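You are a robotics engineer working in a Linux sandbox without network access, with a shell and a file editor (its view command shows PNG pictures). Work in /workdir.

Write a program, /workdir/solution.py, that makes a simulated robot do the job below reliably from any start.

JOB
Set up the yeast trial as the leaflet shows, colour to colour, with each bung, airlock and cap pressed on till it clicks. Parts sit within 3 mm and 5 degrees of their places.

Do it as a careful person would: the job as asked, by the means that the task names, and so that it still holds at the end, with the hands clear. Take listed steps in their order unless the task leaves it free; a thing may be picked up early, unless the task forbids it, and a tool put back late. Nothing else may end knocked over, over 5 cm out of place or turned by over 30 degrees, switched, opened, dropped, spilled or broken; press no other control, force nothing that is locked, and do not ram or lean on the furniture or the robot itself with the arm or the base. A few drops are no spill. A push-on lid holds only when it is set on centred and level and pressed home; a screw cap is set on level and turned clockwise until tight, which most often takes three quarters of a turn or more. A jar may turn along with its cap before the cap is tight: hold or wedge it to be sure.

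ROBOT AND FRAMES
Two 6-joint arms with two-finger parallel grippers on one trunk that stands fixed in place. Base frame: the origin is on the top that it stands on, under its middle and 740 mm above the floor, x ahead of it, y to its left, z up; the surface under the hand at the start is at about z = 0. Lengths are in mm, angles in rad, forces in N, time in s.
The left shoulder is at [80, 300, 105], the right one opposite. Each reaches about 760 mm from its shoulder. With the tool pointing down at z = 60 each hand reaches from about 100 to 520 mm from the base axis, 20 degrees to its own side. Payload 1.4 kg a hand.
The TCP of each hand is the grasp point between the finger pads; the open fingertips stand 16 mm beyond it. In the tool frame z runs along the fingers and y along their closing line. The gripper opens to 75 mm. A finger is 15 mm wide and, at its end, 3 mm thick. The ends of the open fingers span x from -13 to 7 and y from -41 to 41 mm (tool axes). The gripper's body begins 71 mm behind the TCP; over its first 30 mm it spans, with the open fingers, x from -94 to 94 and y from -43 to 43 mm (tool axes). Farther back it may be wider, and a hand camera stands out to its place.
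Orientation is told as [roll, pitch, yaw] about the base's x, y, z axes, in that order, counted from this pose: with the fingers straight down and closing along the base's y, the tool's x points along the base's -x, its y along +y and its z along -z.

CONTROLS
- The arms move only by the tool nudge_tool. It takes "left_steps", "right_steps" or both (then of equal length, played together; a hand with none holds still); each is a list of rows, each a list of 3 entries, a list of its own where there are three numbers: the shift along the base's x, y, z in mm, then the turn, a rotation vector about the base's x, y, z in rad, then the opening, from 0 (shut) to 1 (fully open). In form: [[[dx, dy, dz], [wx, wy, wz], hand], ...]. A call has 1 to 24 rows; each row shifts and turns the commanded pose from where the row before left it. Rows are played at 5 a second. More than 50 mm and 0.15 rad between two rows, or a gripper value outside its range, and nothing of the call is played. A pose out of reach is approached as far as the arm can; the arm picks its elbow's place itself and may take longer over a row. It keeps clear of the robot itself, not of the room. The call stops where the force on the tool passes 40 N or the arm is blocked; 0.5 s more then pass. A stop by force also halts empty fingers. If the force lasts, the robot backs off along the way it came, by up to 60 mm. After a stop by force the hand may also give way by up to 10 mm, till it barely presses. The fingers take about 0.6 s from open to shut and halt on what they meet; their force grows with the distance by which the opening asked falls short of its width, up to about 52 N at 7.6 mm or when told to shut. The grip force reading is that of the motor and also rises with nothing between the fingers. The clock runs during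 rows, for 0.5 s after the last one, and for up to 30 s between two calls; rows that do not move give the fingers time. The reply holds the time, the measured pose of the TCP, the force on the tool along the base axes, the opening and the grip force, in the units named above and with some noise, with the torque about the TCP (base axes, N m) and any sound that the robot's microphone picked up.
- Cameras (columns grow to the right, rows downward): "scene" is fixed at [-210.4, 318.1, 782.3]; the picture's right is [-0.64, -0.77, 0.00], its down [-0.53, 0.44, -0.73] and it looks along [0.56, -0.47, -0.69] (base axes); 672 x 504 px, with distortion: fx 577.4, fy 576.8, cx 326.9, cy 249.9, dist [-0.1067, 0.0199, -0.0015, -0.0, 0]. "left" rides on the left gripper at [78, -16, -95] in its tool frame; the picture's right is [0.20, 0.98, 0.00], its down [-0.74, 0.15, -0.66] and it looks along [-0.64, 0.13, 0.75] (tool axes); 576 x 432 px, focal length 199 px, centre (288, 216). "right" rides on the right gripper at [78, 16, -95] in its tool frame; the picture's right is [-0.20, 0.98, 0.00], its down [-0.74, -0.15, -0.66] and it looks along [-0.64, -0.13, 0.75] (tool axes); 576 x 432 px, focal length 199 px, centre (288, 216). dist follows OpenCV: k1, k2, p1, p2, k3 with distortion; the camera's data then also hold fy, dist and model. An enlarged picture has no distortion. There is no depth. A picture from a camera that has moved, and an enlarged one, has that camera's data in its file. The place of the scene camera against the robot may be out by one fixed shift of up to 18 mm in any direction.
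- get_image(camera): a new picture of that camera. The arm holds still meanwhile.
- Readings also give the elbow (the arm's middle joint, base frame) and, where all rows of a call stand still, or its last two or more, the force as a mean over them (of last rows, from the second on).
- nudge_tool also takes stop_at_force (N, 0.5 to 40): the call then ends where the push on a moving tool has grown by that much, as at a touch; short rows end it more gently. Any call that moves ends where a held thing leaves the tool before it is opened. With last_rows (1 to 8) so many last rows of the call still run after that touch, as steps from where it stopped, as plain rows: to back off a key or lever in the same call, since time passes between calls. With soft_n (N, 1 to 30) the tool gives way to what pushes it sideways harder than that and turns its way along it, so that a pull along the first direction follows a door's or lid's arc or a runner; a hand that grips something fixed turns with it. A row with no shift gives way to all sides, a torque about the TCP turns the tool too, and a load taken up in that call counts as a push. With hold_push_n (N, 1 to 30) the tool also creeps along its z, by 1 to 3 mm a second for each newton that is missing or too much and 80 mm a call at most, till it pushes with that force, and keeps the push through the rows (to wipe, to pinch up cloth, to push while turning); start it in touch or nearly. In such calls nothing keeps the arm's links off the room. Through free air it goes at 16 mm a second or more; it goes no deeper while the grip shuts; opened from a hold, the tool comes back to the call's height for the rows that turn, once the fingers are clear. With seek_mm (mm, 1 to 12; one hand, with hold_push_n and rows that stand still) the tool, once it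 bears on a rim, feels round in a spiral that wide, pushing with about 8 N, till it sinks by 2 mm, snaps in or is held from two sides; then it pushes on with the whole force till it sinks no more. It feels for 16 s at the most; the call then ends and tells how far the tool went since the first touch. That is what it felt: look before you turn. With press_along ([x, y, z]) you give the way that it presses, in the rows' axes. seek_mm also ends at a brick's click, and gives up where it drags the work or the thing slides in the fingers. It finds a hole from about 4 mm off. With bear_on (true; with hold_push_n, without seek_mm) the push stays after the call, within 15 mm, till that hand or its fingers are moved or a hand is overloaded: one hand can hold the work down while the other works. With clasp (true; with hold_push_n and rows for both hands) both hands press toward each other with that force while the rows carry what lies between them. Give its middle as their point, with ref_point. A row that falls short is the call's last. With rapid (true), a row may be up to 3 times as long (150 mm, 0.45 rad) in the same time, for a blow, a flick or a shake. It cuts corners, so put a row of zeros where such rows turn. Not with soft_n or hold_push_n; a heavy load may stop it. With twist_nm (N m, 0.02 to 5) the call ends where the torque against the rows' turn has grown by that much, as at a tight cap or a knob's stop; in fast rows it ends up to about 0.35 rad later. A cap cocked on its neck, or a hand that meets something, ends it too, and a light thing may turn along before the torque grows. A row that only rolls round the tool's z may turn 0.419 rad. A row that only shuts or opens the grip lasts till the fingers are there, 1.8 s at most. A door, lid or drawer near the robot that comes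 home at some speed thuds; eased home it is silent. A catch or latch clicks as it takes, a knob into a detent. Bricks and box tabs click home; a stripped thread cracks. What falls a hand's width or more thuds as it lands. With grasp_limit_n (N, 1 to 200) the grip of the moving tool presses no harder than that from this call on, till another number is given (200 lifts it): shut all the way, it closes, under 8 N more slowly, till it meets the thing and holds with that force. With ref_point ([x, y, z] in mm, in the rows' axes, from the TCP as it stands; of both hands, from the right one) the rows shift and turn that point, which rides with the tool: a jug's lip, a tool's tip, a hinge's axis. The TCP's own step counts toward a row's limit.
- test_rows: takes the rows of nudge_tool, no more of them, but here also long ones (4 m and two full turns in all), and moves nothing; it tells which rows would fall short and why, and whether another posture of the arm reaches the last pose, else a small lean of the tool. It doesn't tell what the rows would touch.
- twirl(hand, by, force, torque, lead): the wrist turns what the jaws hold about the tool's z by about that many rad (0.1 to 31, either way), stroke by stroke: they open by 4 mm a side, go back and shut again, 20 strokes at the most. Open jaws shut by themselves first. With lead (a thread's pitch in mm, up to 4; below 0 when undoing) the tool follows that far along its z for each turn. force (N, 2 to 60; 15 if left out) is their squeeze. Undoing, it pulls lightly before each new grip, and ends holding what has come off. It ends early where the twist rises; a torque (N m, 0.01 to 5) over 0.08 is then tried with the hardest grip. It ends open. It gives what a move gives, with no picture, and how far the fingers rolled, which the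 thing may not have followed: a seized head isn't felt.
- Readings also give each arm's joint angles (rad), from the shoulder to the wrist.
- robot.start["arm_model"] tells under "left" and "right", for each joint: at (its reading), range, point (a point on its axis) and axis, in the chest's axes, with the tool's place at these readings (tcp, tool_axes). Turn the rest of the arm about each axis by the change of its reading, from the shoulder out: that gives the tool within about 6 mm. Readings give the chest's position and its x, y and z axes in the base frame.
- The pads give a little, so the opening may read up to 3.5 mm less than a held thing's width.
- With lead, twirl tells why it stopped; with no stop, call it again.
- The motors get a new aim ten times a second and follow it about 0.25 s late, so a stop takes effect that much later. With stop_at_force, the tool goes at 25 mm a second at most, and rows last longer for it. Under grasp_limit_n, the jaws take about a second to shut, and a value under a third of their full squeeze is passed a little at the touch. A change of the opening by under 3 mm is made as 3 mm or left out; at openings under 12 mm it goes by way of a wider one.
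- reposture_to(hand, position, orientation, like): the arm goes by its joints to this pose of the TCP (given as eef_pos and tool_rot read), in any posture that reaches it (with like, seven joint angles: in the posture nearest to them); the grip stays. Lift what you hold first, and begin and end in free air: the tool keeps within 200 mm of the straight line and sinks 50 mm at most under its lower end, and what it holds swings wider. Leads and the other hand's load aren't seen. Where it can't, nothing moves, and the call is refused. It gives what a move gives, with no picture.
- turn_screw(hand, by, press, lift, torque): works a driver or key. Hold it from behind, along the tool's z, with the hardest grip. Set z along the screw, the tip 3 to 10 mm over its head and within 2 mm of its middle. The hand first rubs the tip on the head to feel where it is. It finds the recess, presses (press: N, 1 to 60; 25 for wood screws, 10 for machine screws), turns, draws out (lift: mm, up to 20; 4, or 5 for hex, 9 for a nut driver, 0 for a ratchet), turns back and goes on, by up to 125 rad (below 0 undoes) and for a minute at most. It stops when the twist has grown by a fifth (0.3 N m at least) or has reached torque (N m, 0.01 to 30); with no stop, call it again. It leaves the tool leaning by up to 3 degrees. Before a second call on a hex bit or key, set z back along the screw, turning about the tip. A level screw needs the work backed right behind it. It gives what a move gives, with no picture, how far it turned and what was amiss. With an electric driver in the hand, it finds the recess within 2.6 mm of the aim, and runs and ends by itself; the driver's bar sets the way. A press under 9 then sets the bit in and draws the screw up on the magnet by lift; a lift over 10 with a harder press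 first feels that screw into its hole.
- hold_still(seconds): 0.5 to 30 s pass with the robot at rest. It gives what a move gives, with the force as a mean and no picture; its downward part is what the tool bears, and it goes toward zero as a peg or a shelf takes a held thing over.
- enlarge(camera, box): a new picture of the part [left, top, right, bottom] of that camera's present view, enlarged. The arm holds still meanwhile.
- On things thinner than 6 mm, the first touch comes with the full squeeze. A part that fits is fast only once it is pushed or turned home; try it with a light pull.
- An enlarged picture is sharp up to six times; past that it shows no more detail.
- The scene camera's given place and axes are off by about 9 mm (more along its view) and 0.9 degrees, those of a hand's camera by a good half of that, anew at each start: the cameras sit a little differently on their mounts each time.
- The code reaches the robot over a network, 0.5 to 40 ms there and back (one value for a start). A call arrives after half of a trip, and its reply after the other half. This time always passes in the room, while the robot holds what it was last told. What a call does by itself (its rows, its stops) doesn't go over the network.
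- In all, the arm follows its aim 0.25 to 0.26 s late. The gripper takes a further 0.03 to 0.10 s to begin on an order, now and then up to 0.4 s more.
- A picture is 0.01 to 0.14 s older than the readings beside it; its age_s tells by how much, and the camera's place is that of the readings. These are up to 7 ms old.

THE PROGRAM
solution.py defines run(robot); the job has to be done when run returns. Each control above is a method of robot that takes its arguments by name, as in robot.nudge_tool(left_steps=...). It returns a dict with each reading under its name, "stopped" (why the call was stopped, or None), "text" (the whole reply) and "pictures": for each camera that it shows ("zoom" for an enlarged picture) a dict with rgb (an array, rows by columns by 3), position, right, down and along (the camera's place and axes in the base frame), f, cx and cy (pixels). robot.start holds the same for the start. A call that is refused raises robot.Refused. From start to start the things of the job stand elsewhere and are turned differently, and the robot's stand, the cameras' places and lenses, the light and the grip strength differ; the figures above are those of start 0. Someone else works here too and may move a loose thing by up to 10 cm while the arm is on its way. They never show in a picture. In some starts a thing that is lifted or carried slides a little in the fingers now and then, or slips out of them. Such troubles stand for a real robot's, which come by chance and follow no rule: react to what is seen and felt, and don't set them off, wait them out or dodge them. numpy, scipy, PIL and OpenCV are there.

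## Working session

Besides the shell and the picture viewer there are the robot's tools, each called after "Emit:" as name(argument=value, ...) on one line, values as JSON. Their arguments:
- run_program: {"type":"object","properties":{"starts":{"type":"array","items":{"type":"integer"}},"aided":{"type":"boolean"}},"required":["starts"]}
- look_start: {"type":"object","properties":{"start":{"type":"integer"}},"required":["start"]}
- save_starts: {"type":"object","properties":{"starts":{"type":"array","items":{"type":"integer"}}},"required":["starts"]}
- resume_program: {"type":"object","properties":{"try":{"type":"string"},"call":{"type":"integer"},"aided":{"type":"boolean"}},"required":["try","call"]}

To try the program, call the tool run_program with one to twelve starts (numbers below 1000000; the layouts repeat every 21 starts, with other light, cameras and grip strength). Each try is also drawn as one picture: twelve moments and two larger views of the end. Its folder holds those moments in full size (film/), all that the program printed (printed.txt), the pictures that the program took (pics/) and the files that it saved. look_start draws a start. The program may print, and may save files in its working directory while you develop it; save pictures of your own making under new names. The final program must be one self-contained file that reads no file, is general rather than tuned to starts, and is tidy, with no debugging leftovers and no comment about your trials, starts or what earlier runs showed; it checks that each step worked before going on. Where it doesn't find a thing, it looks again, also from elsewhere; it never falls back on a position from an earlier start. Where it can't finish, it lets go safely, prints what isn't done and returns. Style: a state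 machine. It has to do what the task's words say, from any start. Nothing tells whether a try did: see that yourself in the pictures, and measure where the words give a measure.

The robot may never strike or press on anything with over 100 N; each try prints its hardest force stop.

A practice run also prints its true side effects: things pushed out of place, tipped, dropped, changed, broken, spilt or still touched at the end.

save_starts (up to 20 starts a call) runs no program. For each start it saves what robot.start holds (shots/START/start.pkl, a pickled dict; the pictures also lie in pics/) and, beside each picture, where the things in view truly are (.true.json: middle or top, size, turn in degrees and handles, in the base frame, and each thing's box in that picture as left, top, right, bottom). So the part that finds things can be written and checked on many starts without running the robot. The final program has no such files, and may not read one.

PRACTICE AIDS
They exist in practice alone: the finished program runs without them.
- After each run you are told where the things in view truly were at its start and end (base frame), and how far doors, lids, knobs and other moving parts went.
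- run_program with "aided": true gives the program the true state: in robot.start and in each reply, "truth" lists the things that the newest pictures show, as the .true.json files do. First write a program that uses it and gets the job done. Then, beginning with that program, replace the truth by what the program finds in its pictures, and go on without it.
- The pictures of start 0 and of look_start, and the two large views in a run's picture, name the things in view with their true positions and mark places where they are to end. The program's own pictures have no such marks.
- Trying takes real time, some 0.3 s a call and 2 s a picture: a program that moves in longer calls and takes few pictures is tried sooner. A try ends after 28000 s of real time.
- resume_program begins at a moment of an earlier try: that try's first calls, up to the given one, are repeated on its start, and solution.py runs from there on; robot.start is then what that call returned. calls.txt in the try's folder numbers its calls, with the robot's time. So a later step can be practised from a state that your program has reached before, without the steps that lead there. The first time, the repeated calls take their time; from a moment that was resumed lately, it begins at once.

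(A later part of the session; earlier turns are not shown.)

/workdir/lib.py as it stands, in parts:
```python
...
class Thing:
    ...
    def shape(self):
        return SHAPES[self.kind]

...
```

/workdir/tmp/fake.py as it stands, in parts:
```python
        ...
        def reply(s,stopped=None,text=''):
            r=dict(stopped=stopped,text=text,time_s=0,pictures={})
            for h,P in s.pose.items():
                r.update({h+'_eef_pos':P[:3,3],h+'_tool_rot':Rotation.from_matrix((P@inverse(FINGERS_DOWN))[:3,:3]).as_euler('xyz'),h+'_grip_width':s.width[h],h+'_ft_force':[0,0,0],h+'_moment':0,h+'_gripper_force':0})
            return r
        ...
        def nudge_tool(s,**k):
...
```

View /workdir/tmp/mo.png

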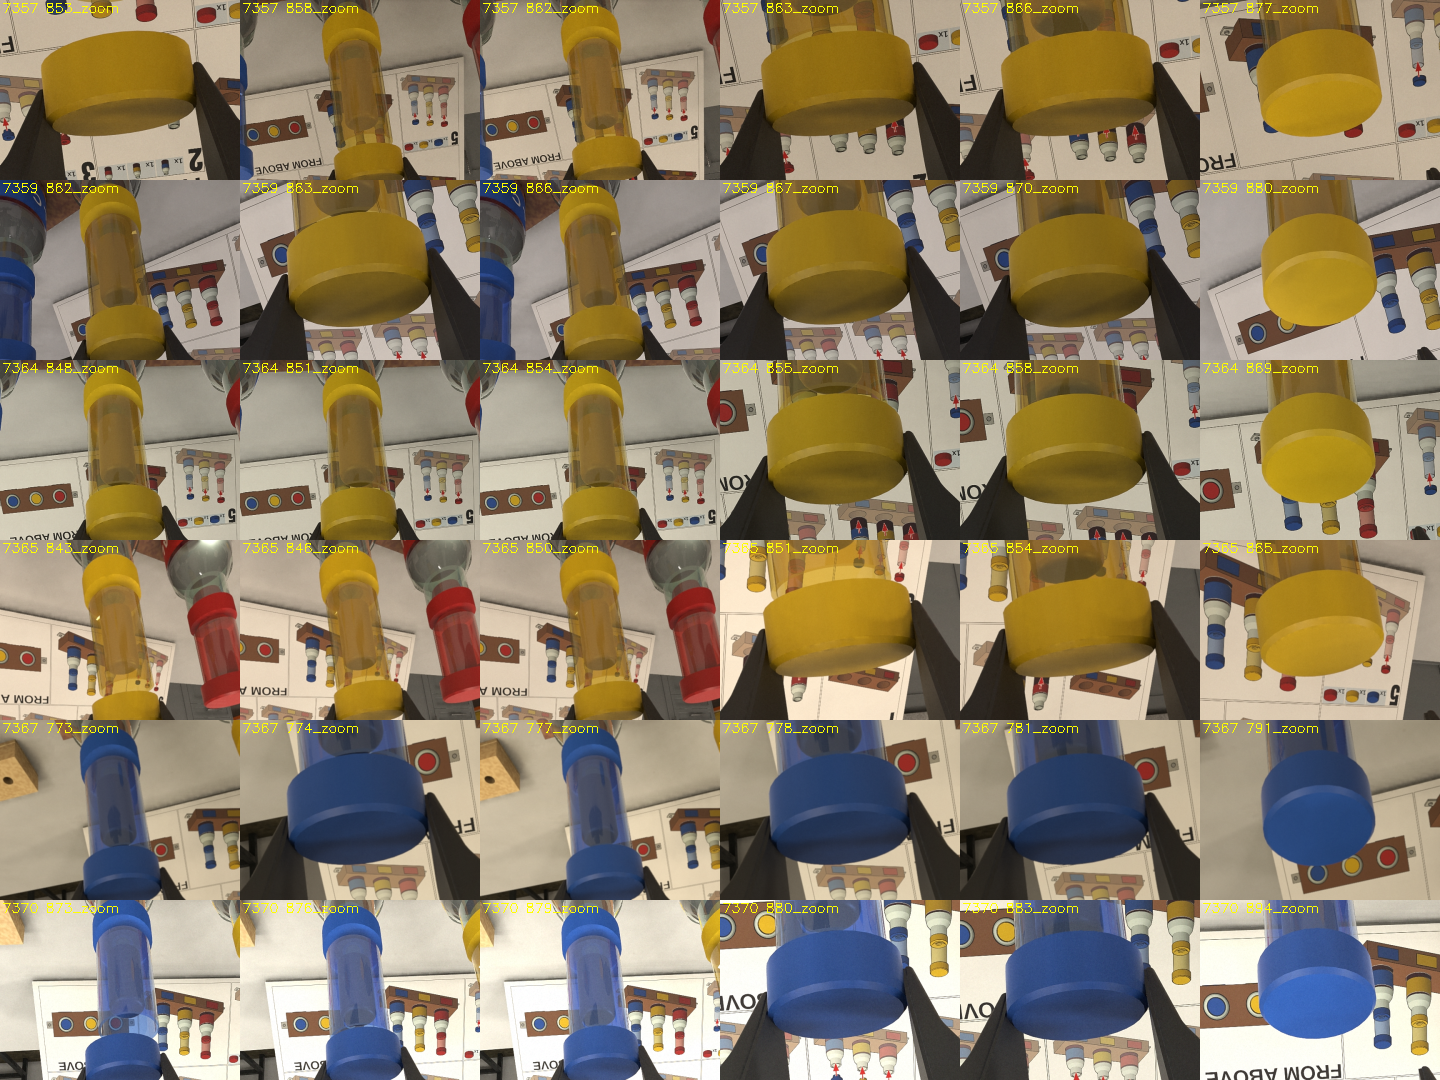

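```bash
cd /workdir && head -5 runs/054_start7357/calls.txt; grep -ci 'click\|snap' runs/054_start*/calls.txt; tail -25 runs/054_start7357/calls.txt | cut -c1-220; grep -n 'snaps' solution.py | head; ls runs/054_start7357/pics | wc -l; cat runs/054_start7357/pics/877_zoom.json
```

```text
1 0.1 s test_rows
2 3.0 s nudge_tool
3 3.1 s test_rows
4 6.0 s nudge_tool
5 6.1 s test_rows
runs/054_start7351/calls.txt:0
runs/054_start7353/calls.txt:0
runs/054_start7355/calls.txt:0
runs/054_start7357/calls.txt:0
runs/054_start7359/calls.txt:0
runs/054_start7361/calls.txt:0
runs/054_start7364/calls.txt:0
runs/054_start7365/calls.txt:0
runs/054_start7367/calls.txt:0
runs/054_start7368/calls.txt:0
runs/054_start7370/calls.txt:0
runs/054_start7389/calls.txt:0
803 1025.3 s test_rows
804 1026.5 s nudge_tool
805 1026.5 s test_rows
806 1029.1 s nudge_tool
807 1029.2 s enlarge
808 1029.8 s test_rows
809 1032.3 s nudge_tool
810 1032.4 s enlarge
811 1033.1 s enlarge
812 1033.5 s test_rows
813 1034.8 s nudge_tool
814 1034.9 s enlarge
815 1036.0 s nudge_tool
816 1036.0 s test_rows
817 1037.4 s nudge_tool
818 1038.2 s nudge_tool
819 1038.9 s nudge_tool
820 1039.9 s nudge_tool
821 1040.8 s nudge_tool
822 1041.8 s nudge_tool
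823 1041.8 s test_rows
824 1043.4 s nudge_tool
825 1043.4 s enlarge
826 1043.9 s test_rows
827 1047.5 s nudge_tool
1400:        self.snaps = 0
1408:        self.snaps += any('snap' in line or 'click' in line
1989:        self.snaps = 0  # how many had been heard when the part came to its seat
2018:        return self.rig.snaps > self.snaps
2155:        self.move, self.part, self.arm, self.snaps = move, move.part, move.take.arm, self.rig.snaps
2255:        self.snaps, self.entered = self.rig.snaps, True
2287:        """Pushes harder and harder till the part snaps home."""
344
{"position": [227.3, -183.2, 294.5], "right": [0.0967, 0.9699, 0.2232], "down": [0.095, -0.2323, 0.968], "along": [0.9908, -0.0724, -0.1146], "f": 1113.2, "cx": 302.0, "cy": 621.4, "age_s": 0.022}
```

```bash
cd /workdir && cat > tmp/ends.py <<'E'
import sys,glob,cv2,numpy as np
ims=[]
for d in sys.argv[1:]:
    f=sorted(glob.glob(f'/workdir/runs/{d}/film/*.png'))[-1]
    im=cv2.imread(f); h,w=im.shape[:2]
    im=cv2.resize(im[h//8:h*7//8,w//4:w*7//8],(480,432),interpolation=cv2.INTER_CUBIC)
    cv2.putText(im,d[-4:],(2,14),0,.55,(0,255,255),1);ims.append(im)
while len(ims)%3: ims.append(ims[0]*0)
cv2.imwrite('/workdir/tmp/mo1.png',np.vstack([np.hstack(ims[i:i+3]) for i in range(0,len(ims),3)]))
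E
./py tmp/ends.py 054_start7357 054_start7359 054_start7364 054_start7365 054_start7367 054_start7370
```

```text
(no output)
```

View /workdir/tmp/mo1.png

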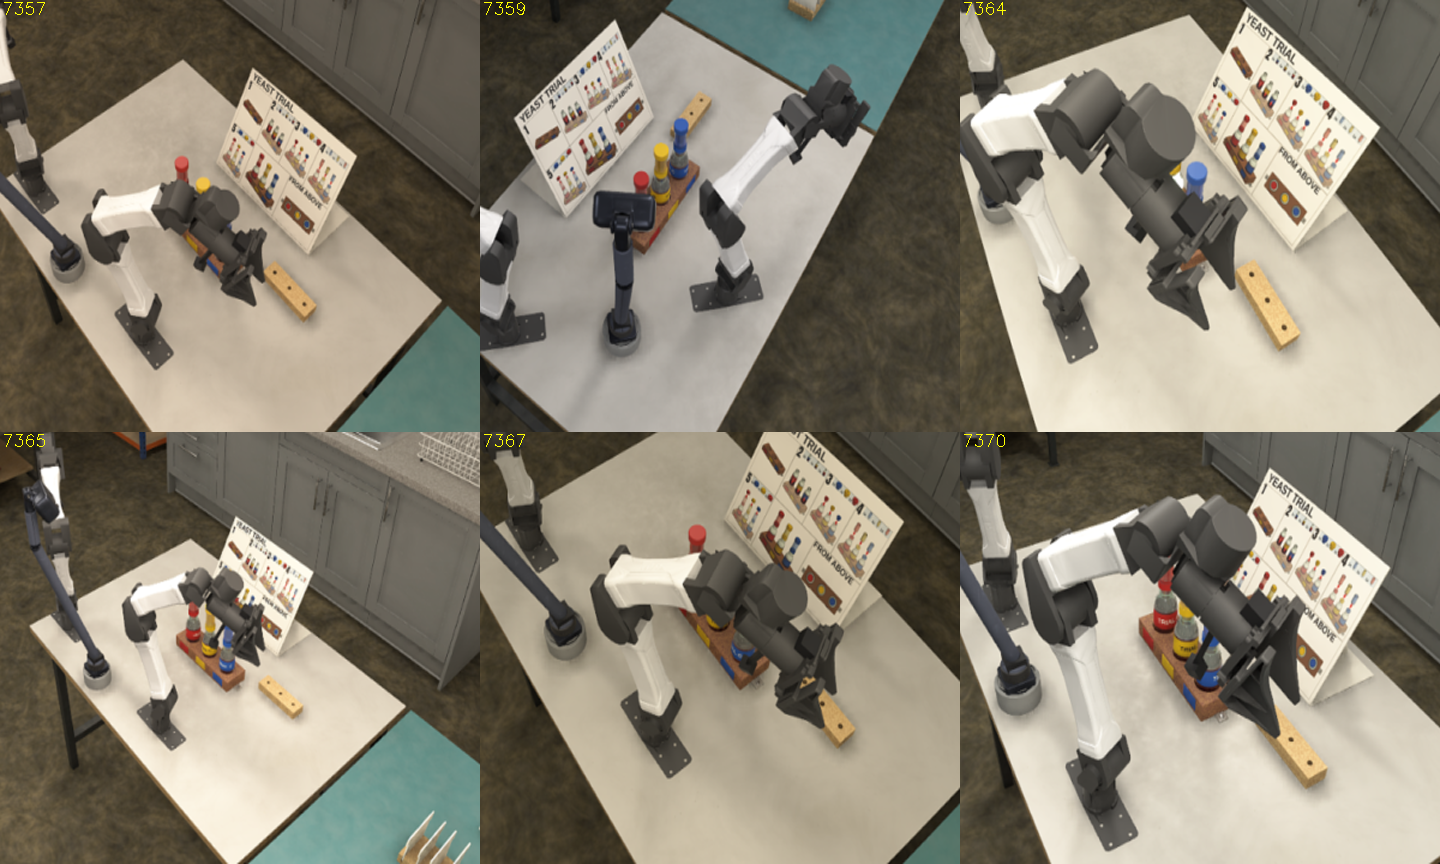

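```bash
cd /workdir && cmp solution.py tmp/final_053.py && cat > tmp/inspect_end.py <<'E'
def run(robot):
    seen = {}
    def note(reply):
        for t in reply.get('truth', []):
            seen[t.get('name', str(t)[:30])] = t
    note(robot.get_image(camera='scene'))
    for k in range(2):
        robot.nudge_tool(left_steps=[[[-40, 5, 0], [0, 0, 0.1], 1]] * 4,
                         right_steps=[[[-15, 0, 0], [0, 0, 0.15], 1]] * 4)
        note(robot.get_image(camera='scene'))
        note(robot.get_image(camera='right'))
    for name in sorted(seen):
        print(name, seen[name].get('middle'))
E
cp tmp/inspect_end.py solution.py; for s in 7357 7364 7365 7370; do tail -1 runs/054_start$s/calls.txt; done
```

```text
827 1047.5 s nudge_tool
820 1044.5 s nudge_tool
815 1007.6 s nudge_tool
846 1017.9 s nudge_tool
```

Emit:
resume_program(try="054_start7357", call=827, aided=true)

```text
start 7357: the program ran to its end; ended at 1050 s after 7 calls; force stops 0; side effects: none; picture: runs/055_start7357/film.png
truly, at the start (base frame, mm): red trial bottle middle [283.0, 92.0, 64.0], turned -55.0 degrees; yellow trial bottle middle [577.0, 169.0, 64.0], turned -106.0 degrees; blue trial bottle middle [478.0, -13.0, 64.0], turned -9.0 degrees; red bung middle [583.0, 81.0, 14.0], turned -158.0 degrees; red airlock middle [224.0, -328.0, 17.0], turned -113.0 degrees; red dust cap middle [498.0, -630.0, 8.0], turned 2.0 degrees; yellow airlock middle [161.0, -453.0, 17.0], turned -104.0 degrees; yellow dust cap middle [269.0, -365.0, 8.0], turned 69.0 degrees; blue bung middle [422.0, 110.0, 14.0], turned 40.0 degrees; blue airlock middle [360.0, -480.0, 17.0], turned -128.0 degrees; blue dust cap middle [534.0, -504.0, 8.0], turned 139.0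 degrees; airlock stand middle [450.0, -490.0, 14.0], turned -90.0 degrees; leaflet middle [671.0, -238.0, 133.0], turned -89.0 degrees
truly, at the end (base frame, mm): red trial bottle middle [369.0, -106.0, 72.0], turned -126.0 degrees; yellow trial bottle middle [371.0, -199.0, 72.0], turned 143.0 degrees; blue trial bottle middle [371.0, -294.0, 72.0], turned -67.0 degrees; red bung middle [369.0, -106.0, 136.0], turned 144.0 degrees; red airlock middle [369.0, -106.0, 170.0], turned 167.0 degrees; red dust cap middle [369.0, -106.0, 211.0], turned 72.0 degrees; yellow bung middle [371.0, -199.0, 136.0], turned -37.0 degrees; yellow airlock middle [371.0, -199.0, 170.0], turned 169.0 degrees; yellow dust cap middle [371.0, -199.0, 211.0], turned 48.0 degrees; blue bung middle [371.0, -294.0, 136.0], turned -67.0 degrees; blue airlock middle [371.0, -293.0, 170.0], turned 140.0 degrees; blue dust cap middle [371.0, -293.0, 211.0], turned -180.0 degrees
airlock stand None
blue airlock None
blue bung None
blue dust cap None
blue trial bottle None
red airlock None
red bung None
red dust cap None
red trial bottle None
yellow airlock None
yellow bung None
yellow dust cap None
yellow trial bottle None
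```

Emit:
resume_program(try="054_start7364", call=820, aided=true)

```text
start 7364: the program ran to its end; ended at 1047 s after 7 calls; force stops 0; side effects: none; picture: runs/056_start7364/film.png
truly, at the start (base frame, mm): red trial bottle middle [296.0, -161.0, 64.0], turned 119.0 degrees; yellow trial bottle middle [655.0, 77.0, 64.0], turned 174.0 degrees; blue trial bottle middle [534.0, 64.0, 64.0], turned 16.0 degrees; red bung middle [249.0, 87.0, 14.0], turned -175.0 degrees; red airlock middle [517.0, -496.0, 17.0], turned 91.0 degrees; red dust cap middle [383.0, -691.0, 8.0], turned -47.0 degrees; yellow bung middle [368.0, 51.0, 14.0], turned -174.0 degrees; yellow airlock middle [203.0, -571.0, 17.0], turned 147.0 degrees; yellow dust cap middle [111.0, -434.0, 8.0], turned -124.0 degrees; blue bung middle [391.0, 172.0, 14.0], turned 131.0 degrees; blue airlock middle [228.0, -286.0, 17.0], turned 118.0 degrees; blue dust cap middle [492.0, -248.0, 8.0], turned 13.0 degrees; airlock stand middle [450.0, -490.0, 14.0], turned -90.0 degrees; leaflet middle [657.0, -204.0, 133.0], turned -85.0 degrees
truly, at the end (base frame, mm): red trial bottle middle [369.0, -104.0, 72.0], turned 93.0 degrees; yellow trial bottle middle [369.0, -201.0, 72.0], turned -163.0 degrees; blue trial bottle middle [369.0, -293.0, 72.0], turned -40.0 degrees; red bung middle [369.0, -104.0, 136.0], turned 93.0 degrees; red airlock middle [369.0, -104.0, 170.0], turned -177.0 degrees; red dust cap middle [369.0, -104.0, 211.0], turned 30.0 degrees; yellow bung middle [369.0, -202.0, 136.0], turned 107.0 degrees; yellow airlock middle [369.0, -202.0, 170.0], turned 163.0 degrees; yellow dust cap middle [369.0, -202.0, 211.0], turned 134.0 degrees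; blue bung middle [369.0, -293.0, 136.0], turned 50.0 degrees; blue airlock middle [369.0, -293.0, 170.0], turned -137.0 degrees; blue dust cap middle [369.0, -293.0, 211.0], turned -41.0 degrees
airlock stand None
blue airlock None
blue bung None
blue dust cap None
blue trial bottle None
red airlock None
red bung None
red dust cap None
red trial bottle None
yellow airlock None
yellow bung None
yellow dust cap None
yellow trial bottle None
```

Emit:
resume_program(try="054_start7365", call=815, aided=true)

```text
start 7365: the program ran to its end; ended at 1010 s after 7 calls; force stops 0; side effects: none; picture: runs/057_start7365/film.png
truly, at the start (base frame, mm): red trial bottle middle [382.0, 121.0, 64.0], turned 53.0 degrees; yellow trial bottle middle [499.0, 16.0, 64.0], turned -35.0 degrees; blue trial bottle middle [90.0, 95.0, 64.0], turned -171.0 degrees; red bung middle [485.0, -84.0, 14.0], turned 169.0 degrees; red airlock middle [286.0, -535.0, 17.0], turned -96.0 degrees; yellow bung middle [250.0, 108.0, 14.0], turned -163.0 degrees; yellow airlock middle [315.0, -423.0, 17.0], turned 96.0 degrees; yellow dust cap middle [170.0, -329.0, 8.0], turned -2.0 degrees; blue bung middle [241.0, 3.0, 14.0], turned -45.0 degrees; blue airlock middle [522.0, -439.0, 17.0], turned 101.0 degrees; blue dust cap middle [510.0, -230.0, 8.0], turned 176.0 degrees; airlock stand middle [450.0, -490.0, 14.0], turned -90.0 degrees
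truly, at the end (base frame, mm): red trial bottle middle [371.0, -104.0, 72.0], turned 14.0 degrees; yellow trial bottle middle [371.0, -199.0, 72.0], turned -88.0 degrees; blue trial bottle middle [371.0, -294.0, 72.0], turned 114.0 degrees; yellow dust cap middle [371.0, -199.0, 211.0], turned 174.0 degrees
airlock stand None
blue airlock None
blue bung None
blue dust cap None
blue trial bottle None
red airlock None
red bung None
red trial bottle None
yellow airlock None
yellow bung None
yellow dust cap None
yellow trial bottle None
```

Emit:
resume_program(try="054_start7370", call=846, aided=true)

```text
start 7370: the program ran to its end; ended at 1020 s after 7 calls; force stops 0; side effects: none; picture: runs/058_start7370/film.png
truly, at the start (base frame, mm): red trial bottle middle [612.0, 179.0, 64.0], turned -135.0 degrees; yellow trial bottle middle [250.0, -8.0, 64.0], turned -110.0 degrees; blue trial bottle middle [478.0, 144.0, 64.0], turned -134.0 degrees; red bung middle [238.0, 344.0, 14.0], turned -70.0 degrees; red airlock middle [290.0, -248.0, 17.0], turned -78.0 degrees; red dust cap middle [521.0, -376.0, 8.0], turned -92.0 degrees; yellow bung middle [497.0, -106.0, 14.0], turned 65.0 degrees; yellow airlock middle [201.0, -302.0, 17.0], turned -29.0 degrees; yellow dust cap middle [200.0, -92.0, 8.0], turned 168.0 degrees; blue bung middle [251.0, 95.0, 14.0], turned -96.0 degrees; blue airlock middle [329.0, -380.0, 17.0], turned 46.0 degrees; blue dust cap middle [167.0, -469.0, 8.0], turned 17.0 degrees; airlock stand middle [450.0, -390.0, 14.0], turned -90.0 degrees; leaflet middle [660.0, -119.0, 133.0], turned -92.0 degrees
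truly, at the end (base frame, mm): red trial bottle middle [371.0, -5.0, 72.0], turned 171.0 degrees; yellow trial bottle middle [371.0, -99.0, 72.0], turned 180.0 degrees; blue trial bottle middle [372.0, -194.0, 72.0], turned 46.0 degrees; red bung middle [371.0, -5.0, 136.0], turned -99.0 degrees; red airlock middle [371.0, -5.0, 170.0], turned -109.0 degrees; red dust cap middle [371.0, -5.0, 211.0], turned -57.0 degrees; yellow bung middle [371.0, -99.0, 136.0], turned 0.0 degrees; yellow airlock middle [371.0, -99.0, 170.0], turned 143.0 degrees; yellow dust cap middle [371.0, -99.0, 211.0], turned 82.0 degrees; blue airlock middle [371.0, -193.0, 170.0], turned 164.0 degrees; blue dust cap middle [371.0, -193.0, 211.0], turned 18.0 degrees
blue airlock None
blue bung None
blue dust cap None
blue trial bottle None
red airlock None
red bung None
red dust cap None
red trial bottle None
yellow airlock None
yellow bung None
yellow dust cap None
yellow trial bottle None
```

```bash
cd /workdir && cp tmp/final_053.py solution.py && ls runs/057_start7365/pics runs/057_start7365/film && ./zm 057_start7365 0-2000 480 && cp tmp/mo.png tmp/mo1.png && ./zm 054_start7365 700-866 180
```

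```text
runs/057_start7365/film:
00_0s.png
01_38s.png
02_81s.png
03_128s.png
04_203s.png
05_303s.png
06_378s.png
07_524s.png
08_719s.png
09_892s.png
10_1008s.png
11_1010s.png

runs/057_start7365/pics:
869_scene.json
869_scene.png
871_scene.json
871_scene.png
872_right.json
872_right.png
874_scene.json
874_scene.png
875_right.json
875_right.png
```

View /workdir/tmp/mo1.png

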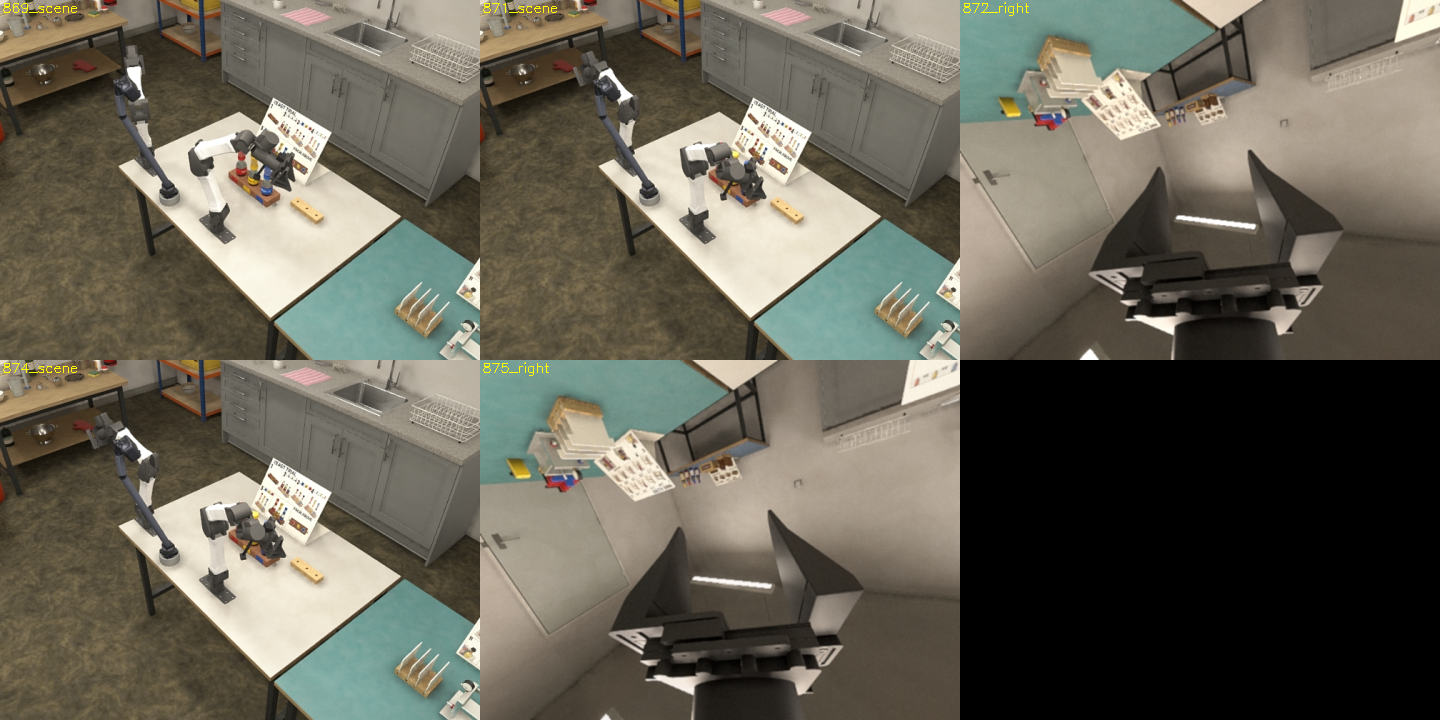

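View /workdir/tmp/mo.png

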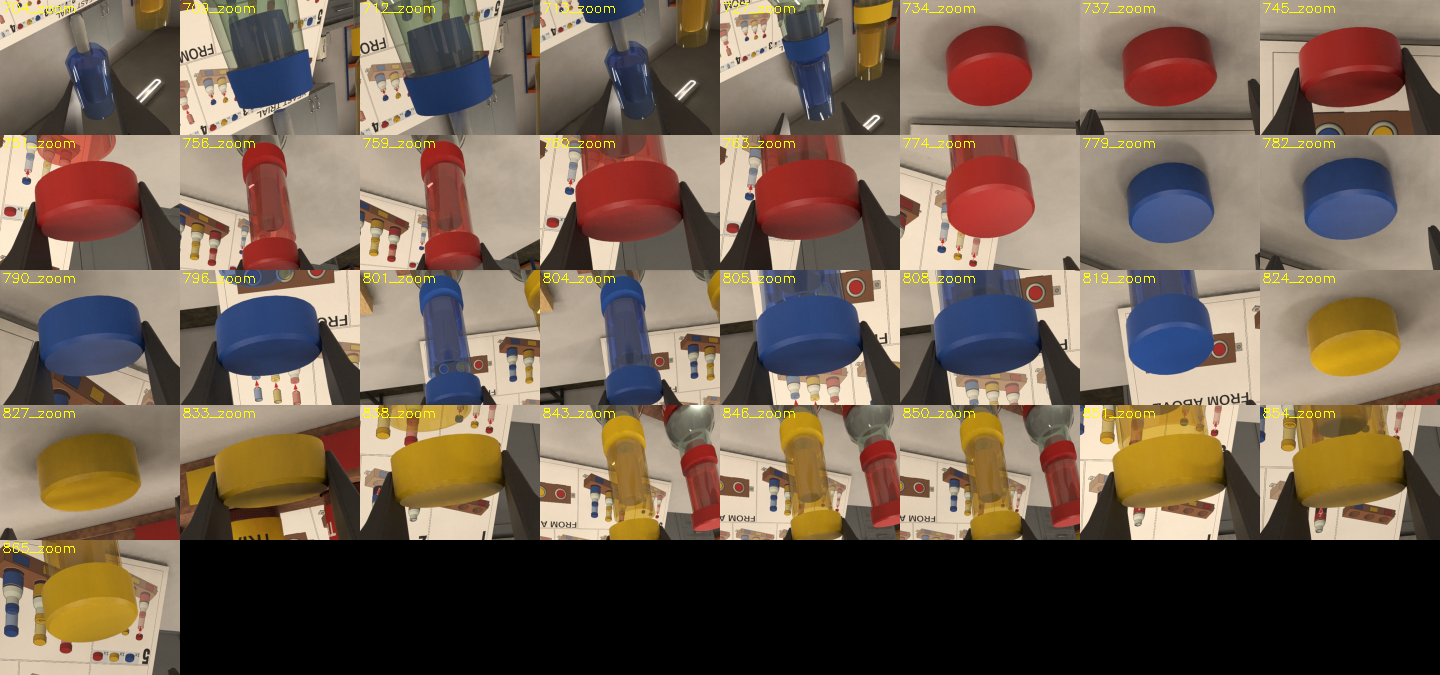

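```bash
cd /workdir && cmp solution.py tmp/final_053.py && echo restored && grep -n -i 'DEV\|truth\|open(\|pickle\|debug\|imwrite\|print(' solution.py
```

```text
restored
2001:                print(f'{state.name}: {trouble}')
2408:        print('Not in place: ' + ', '.join(undone) if undone else 'The yeast trial is set up.')
```

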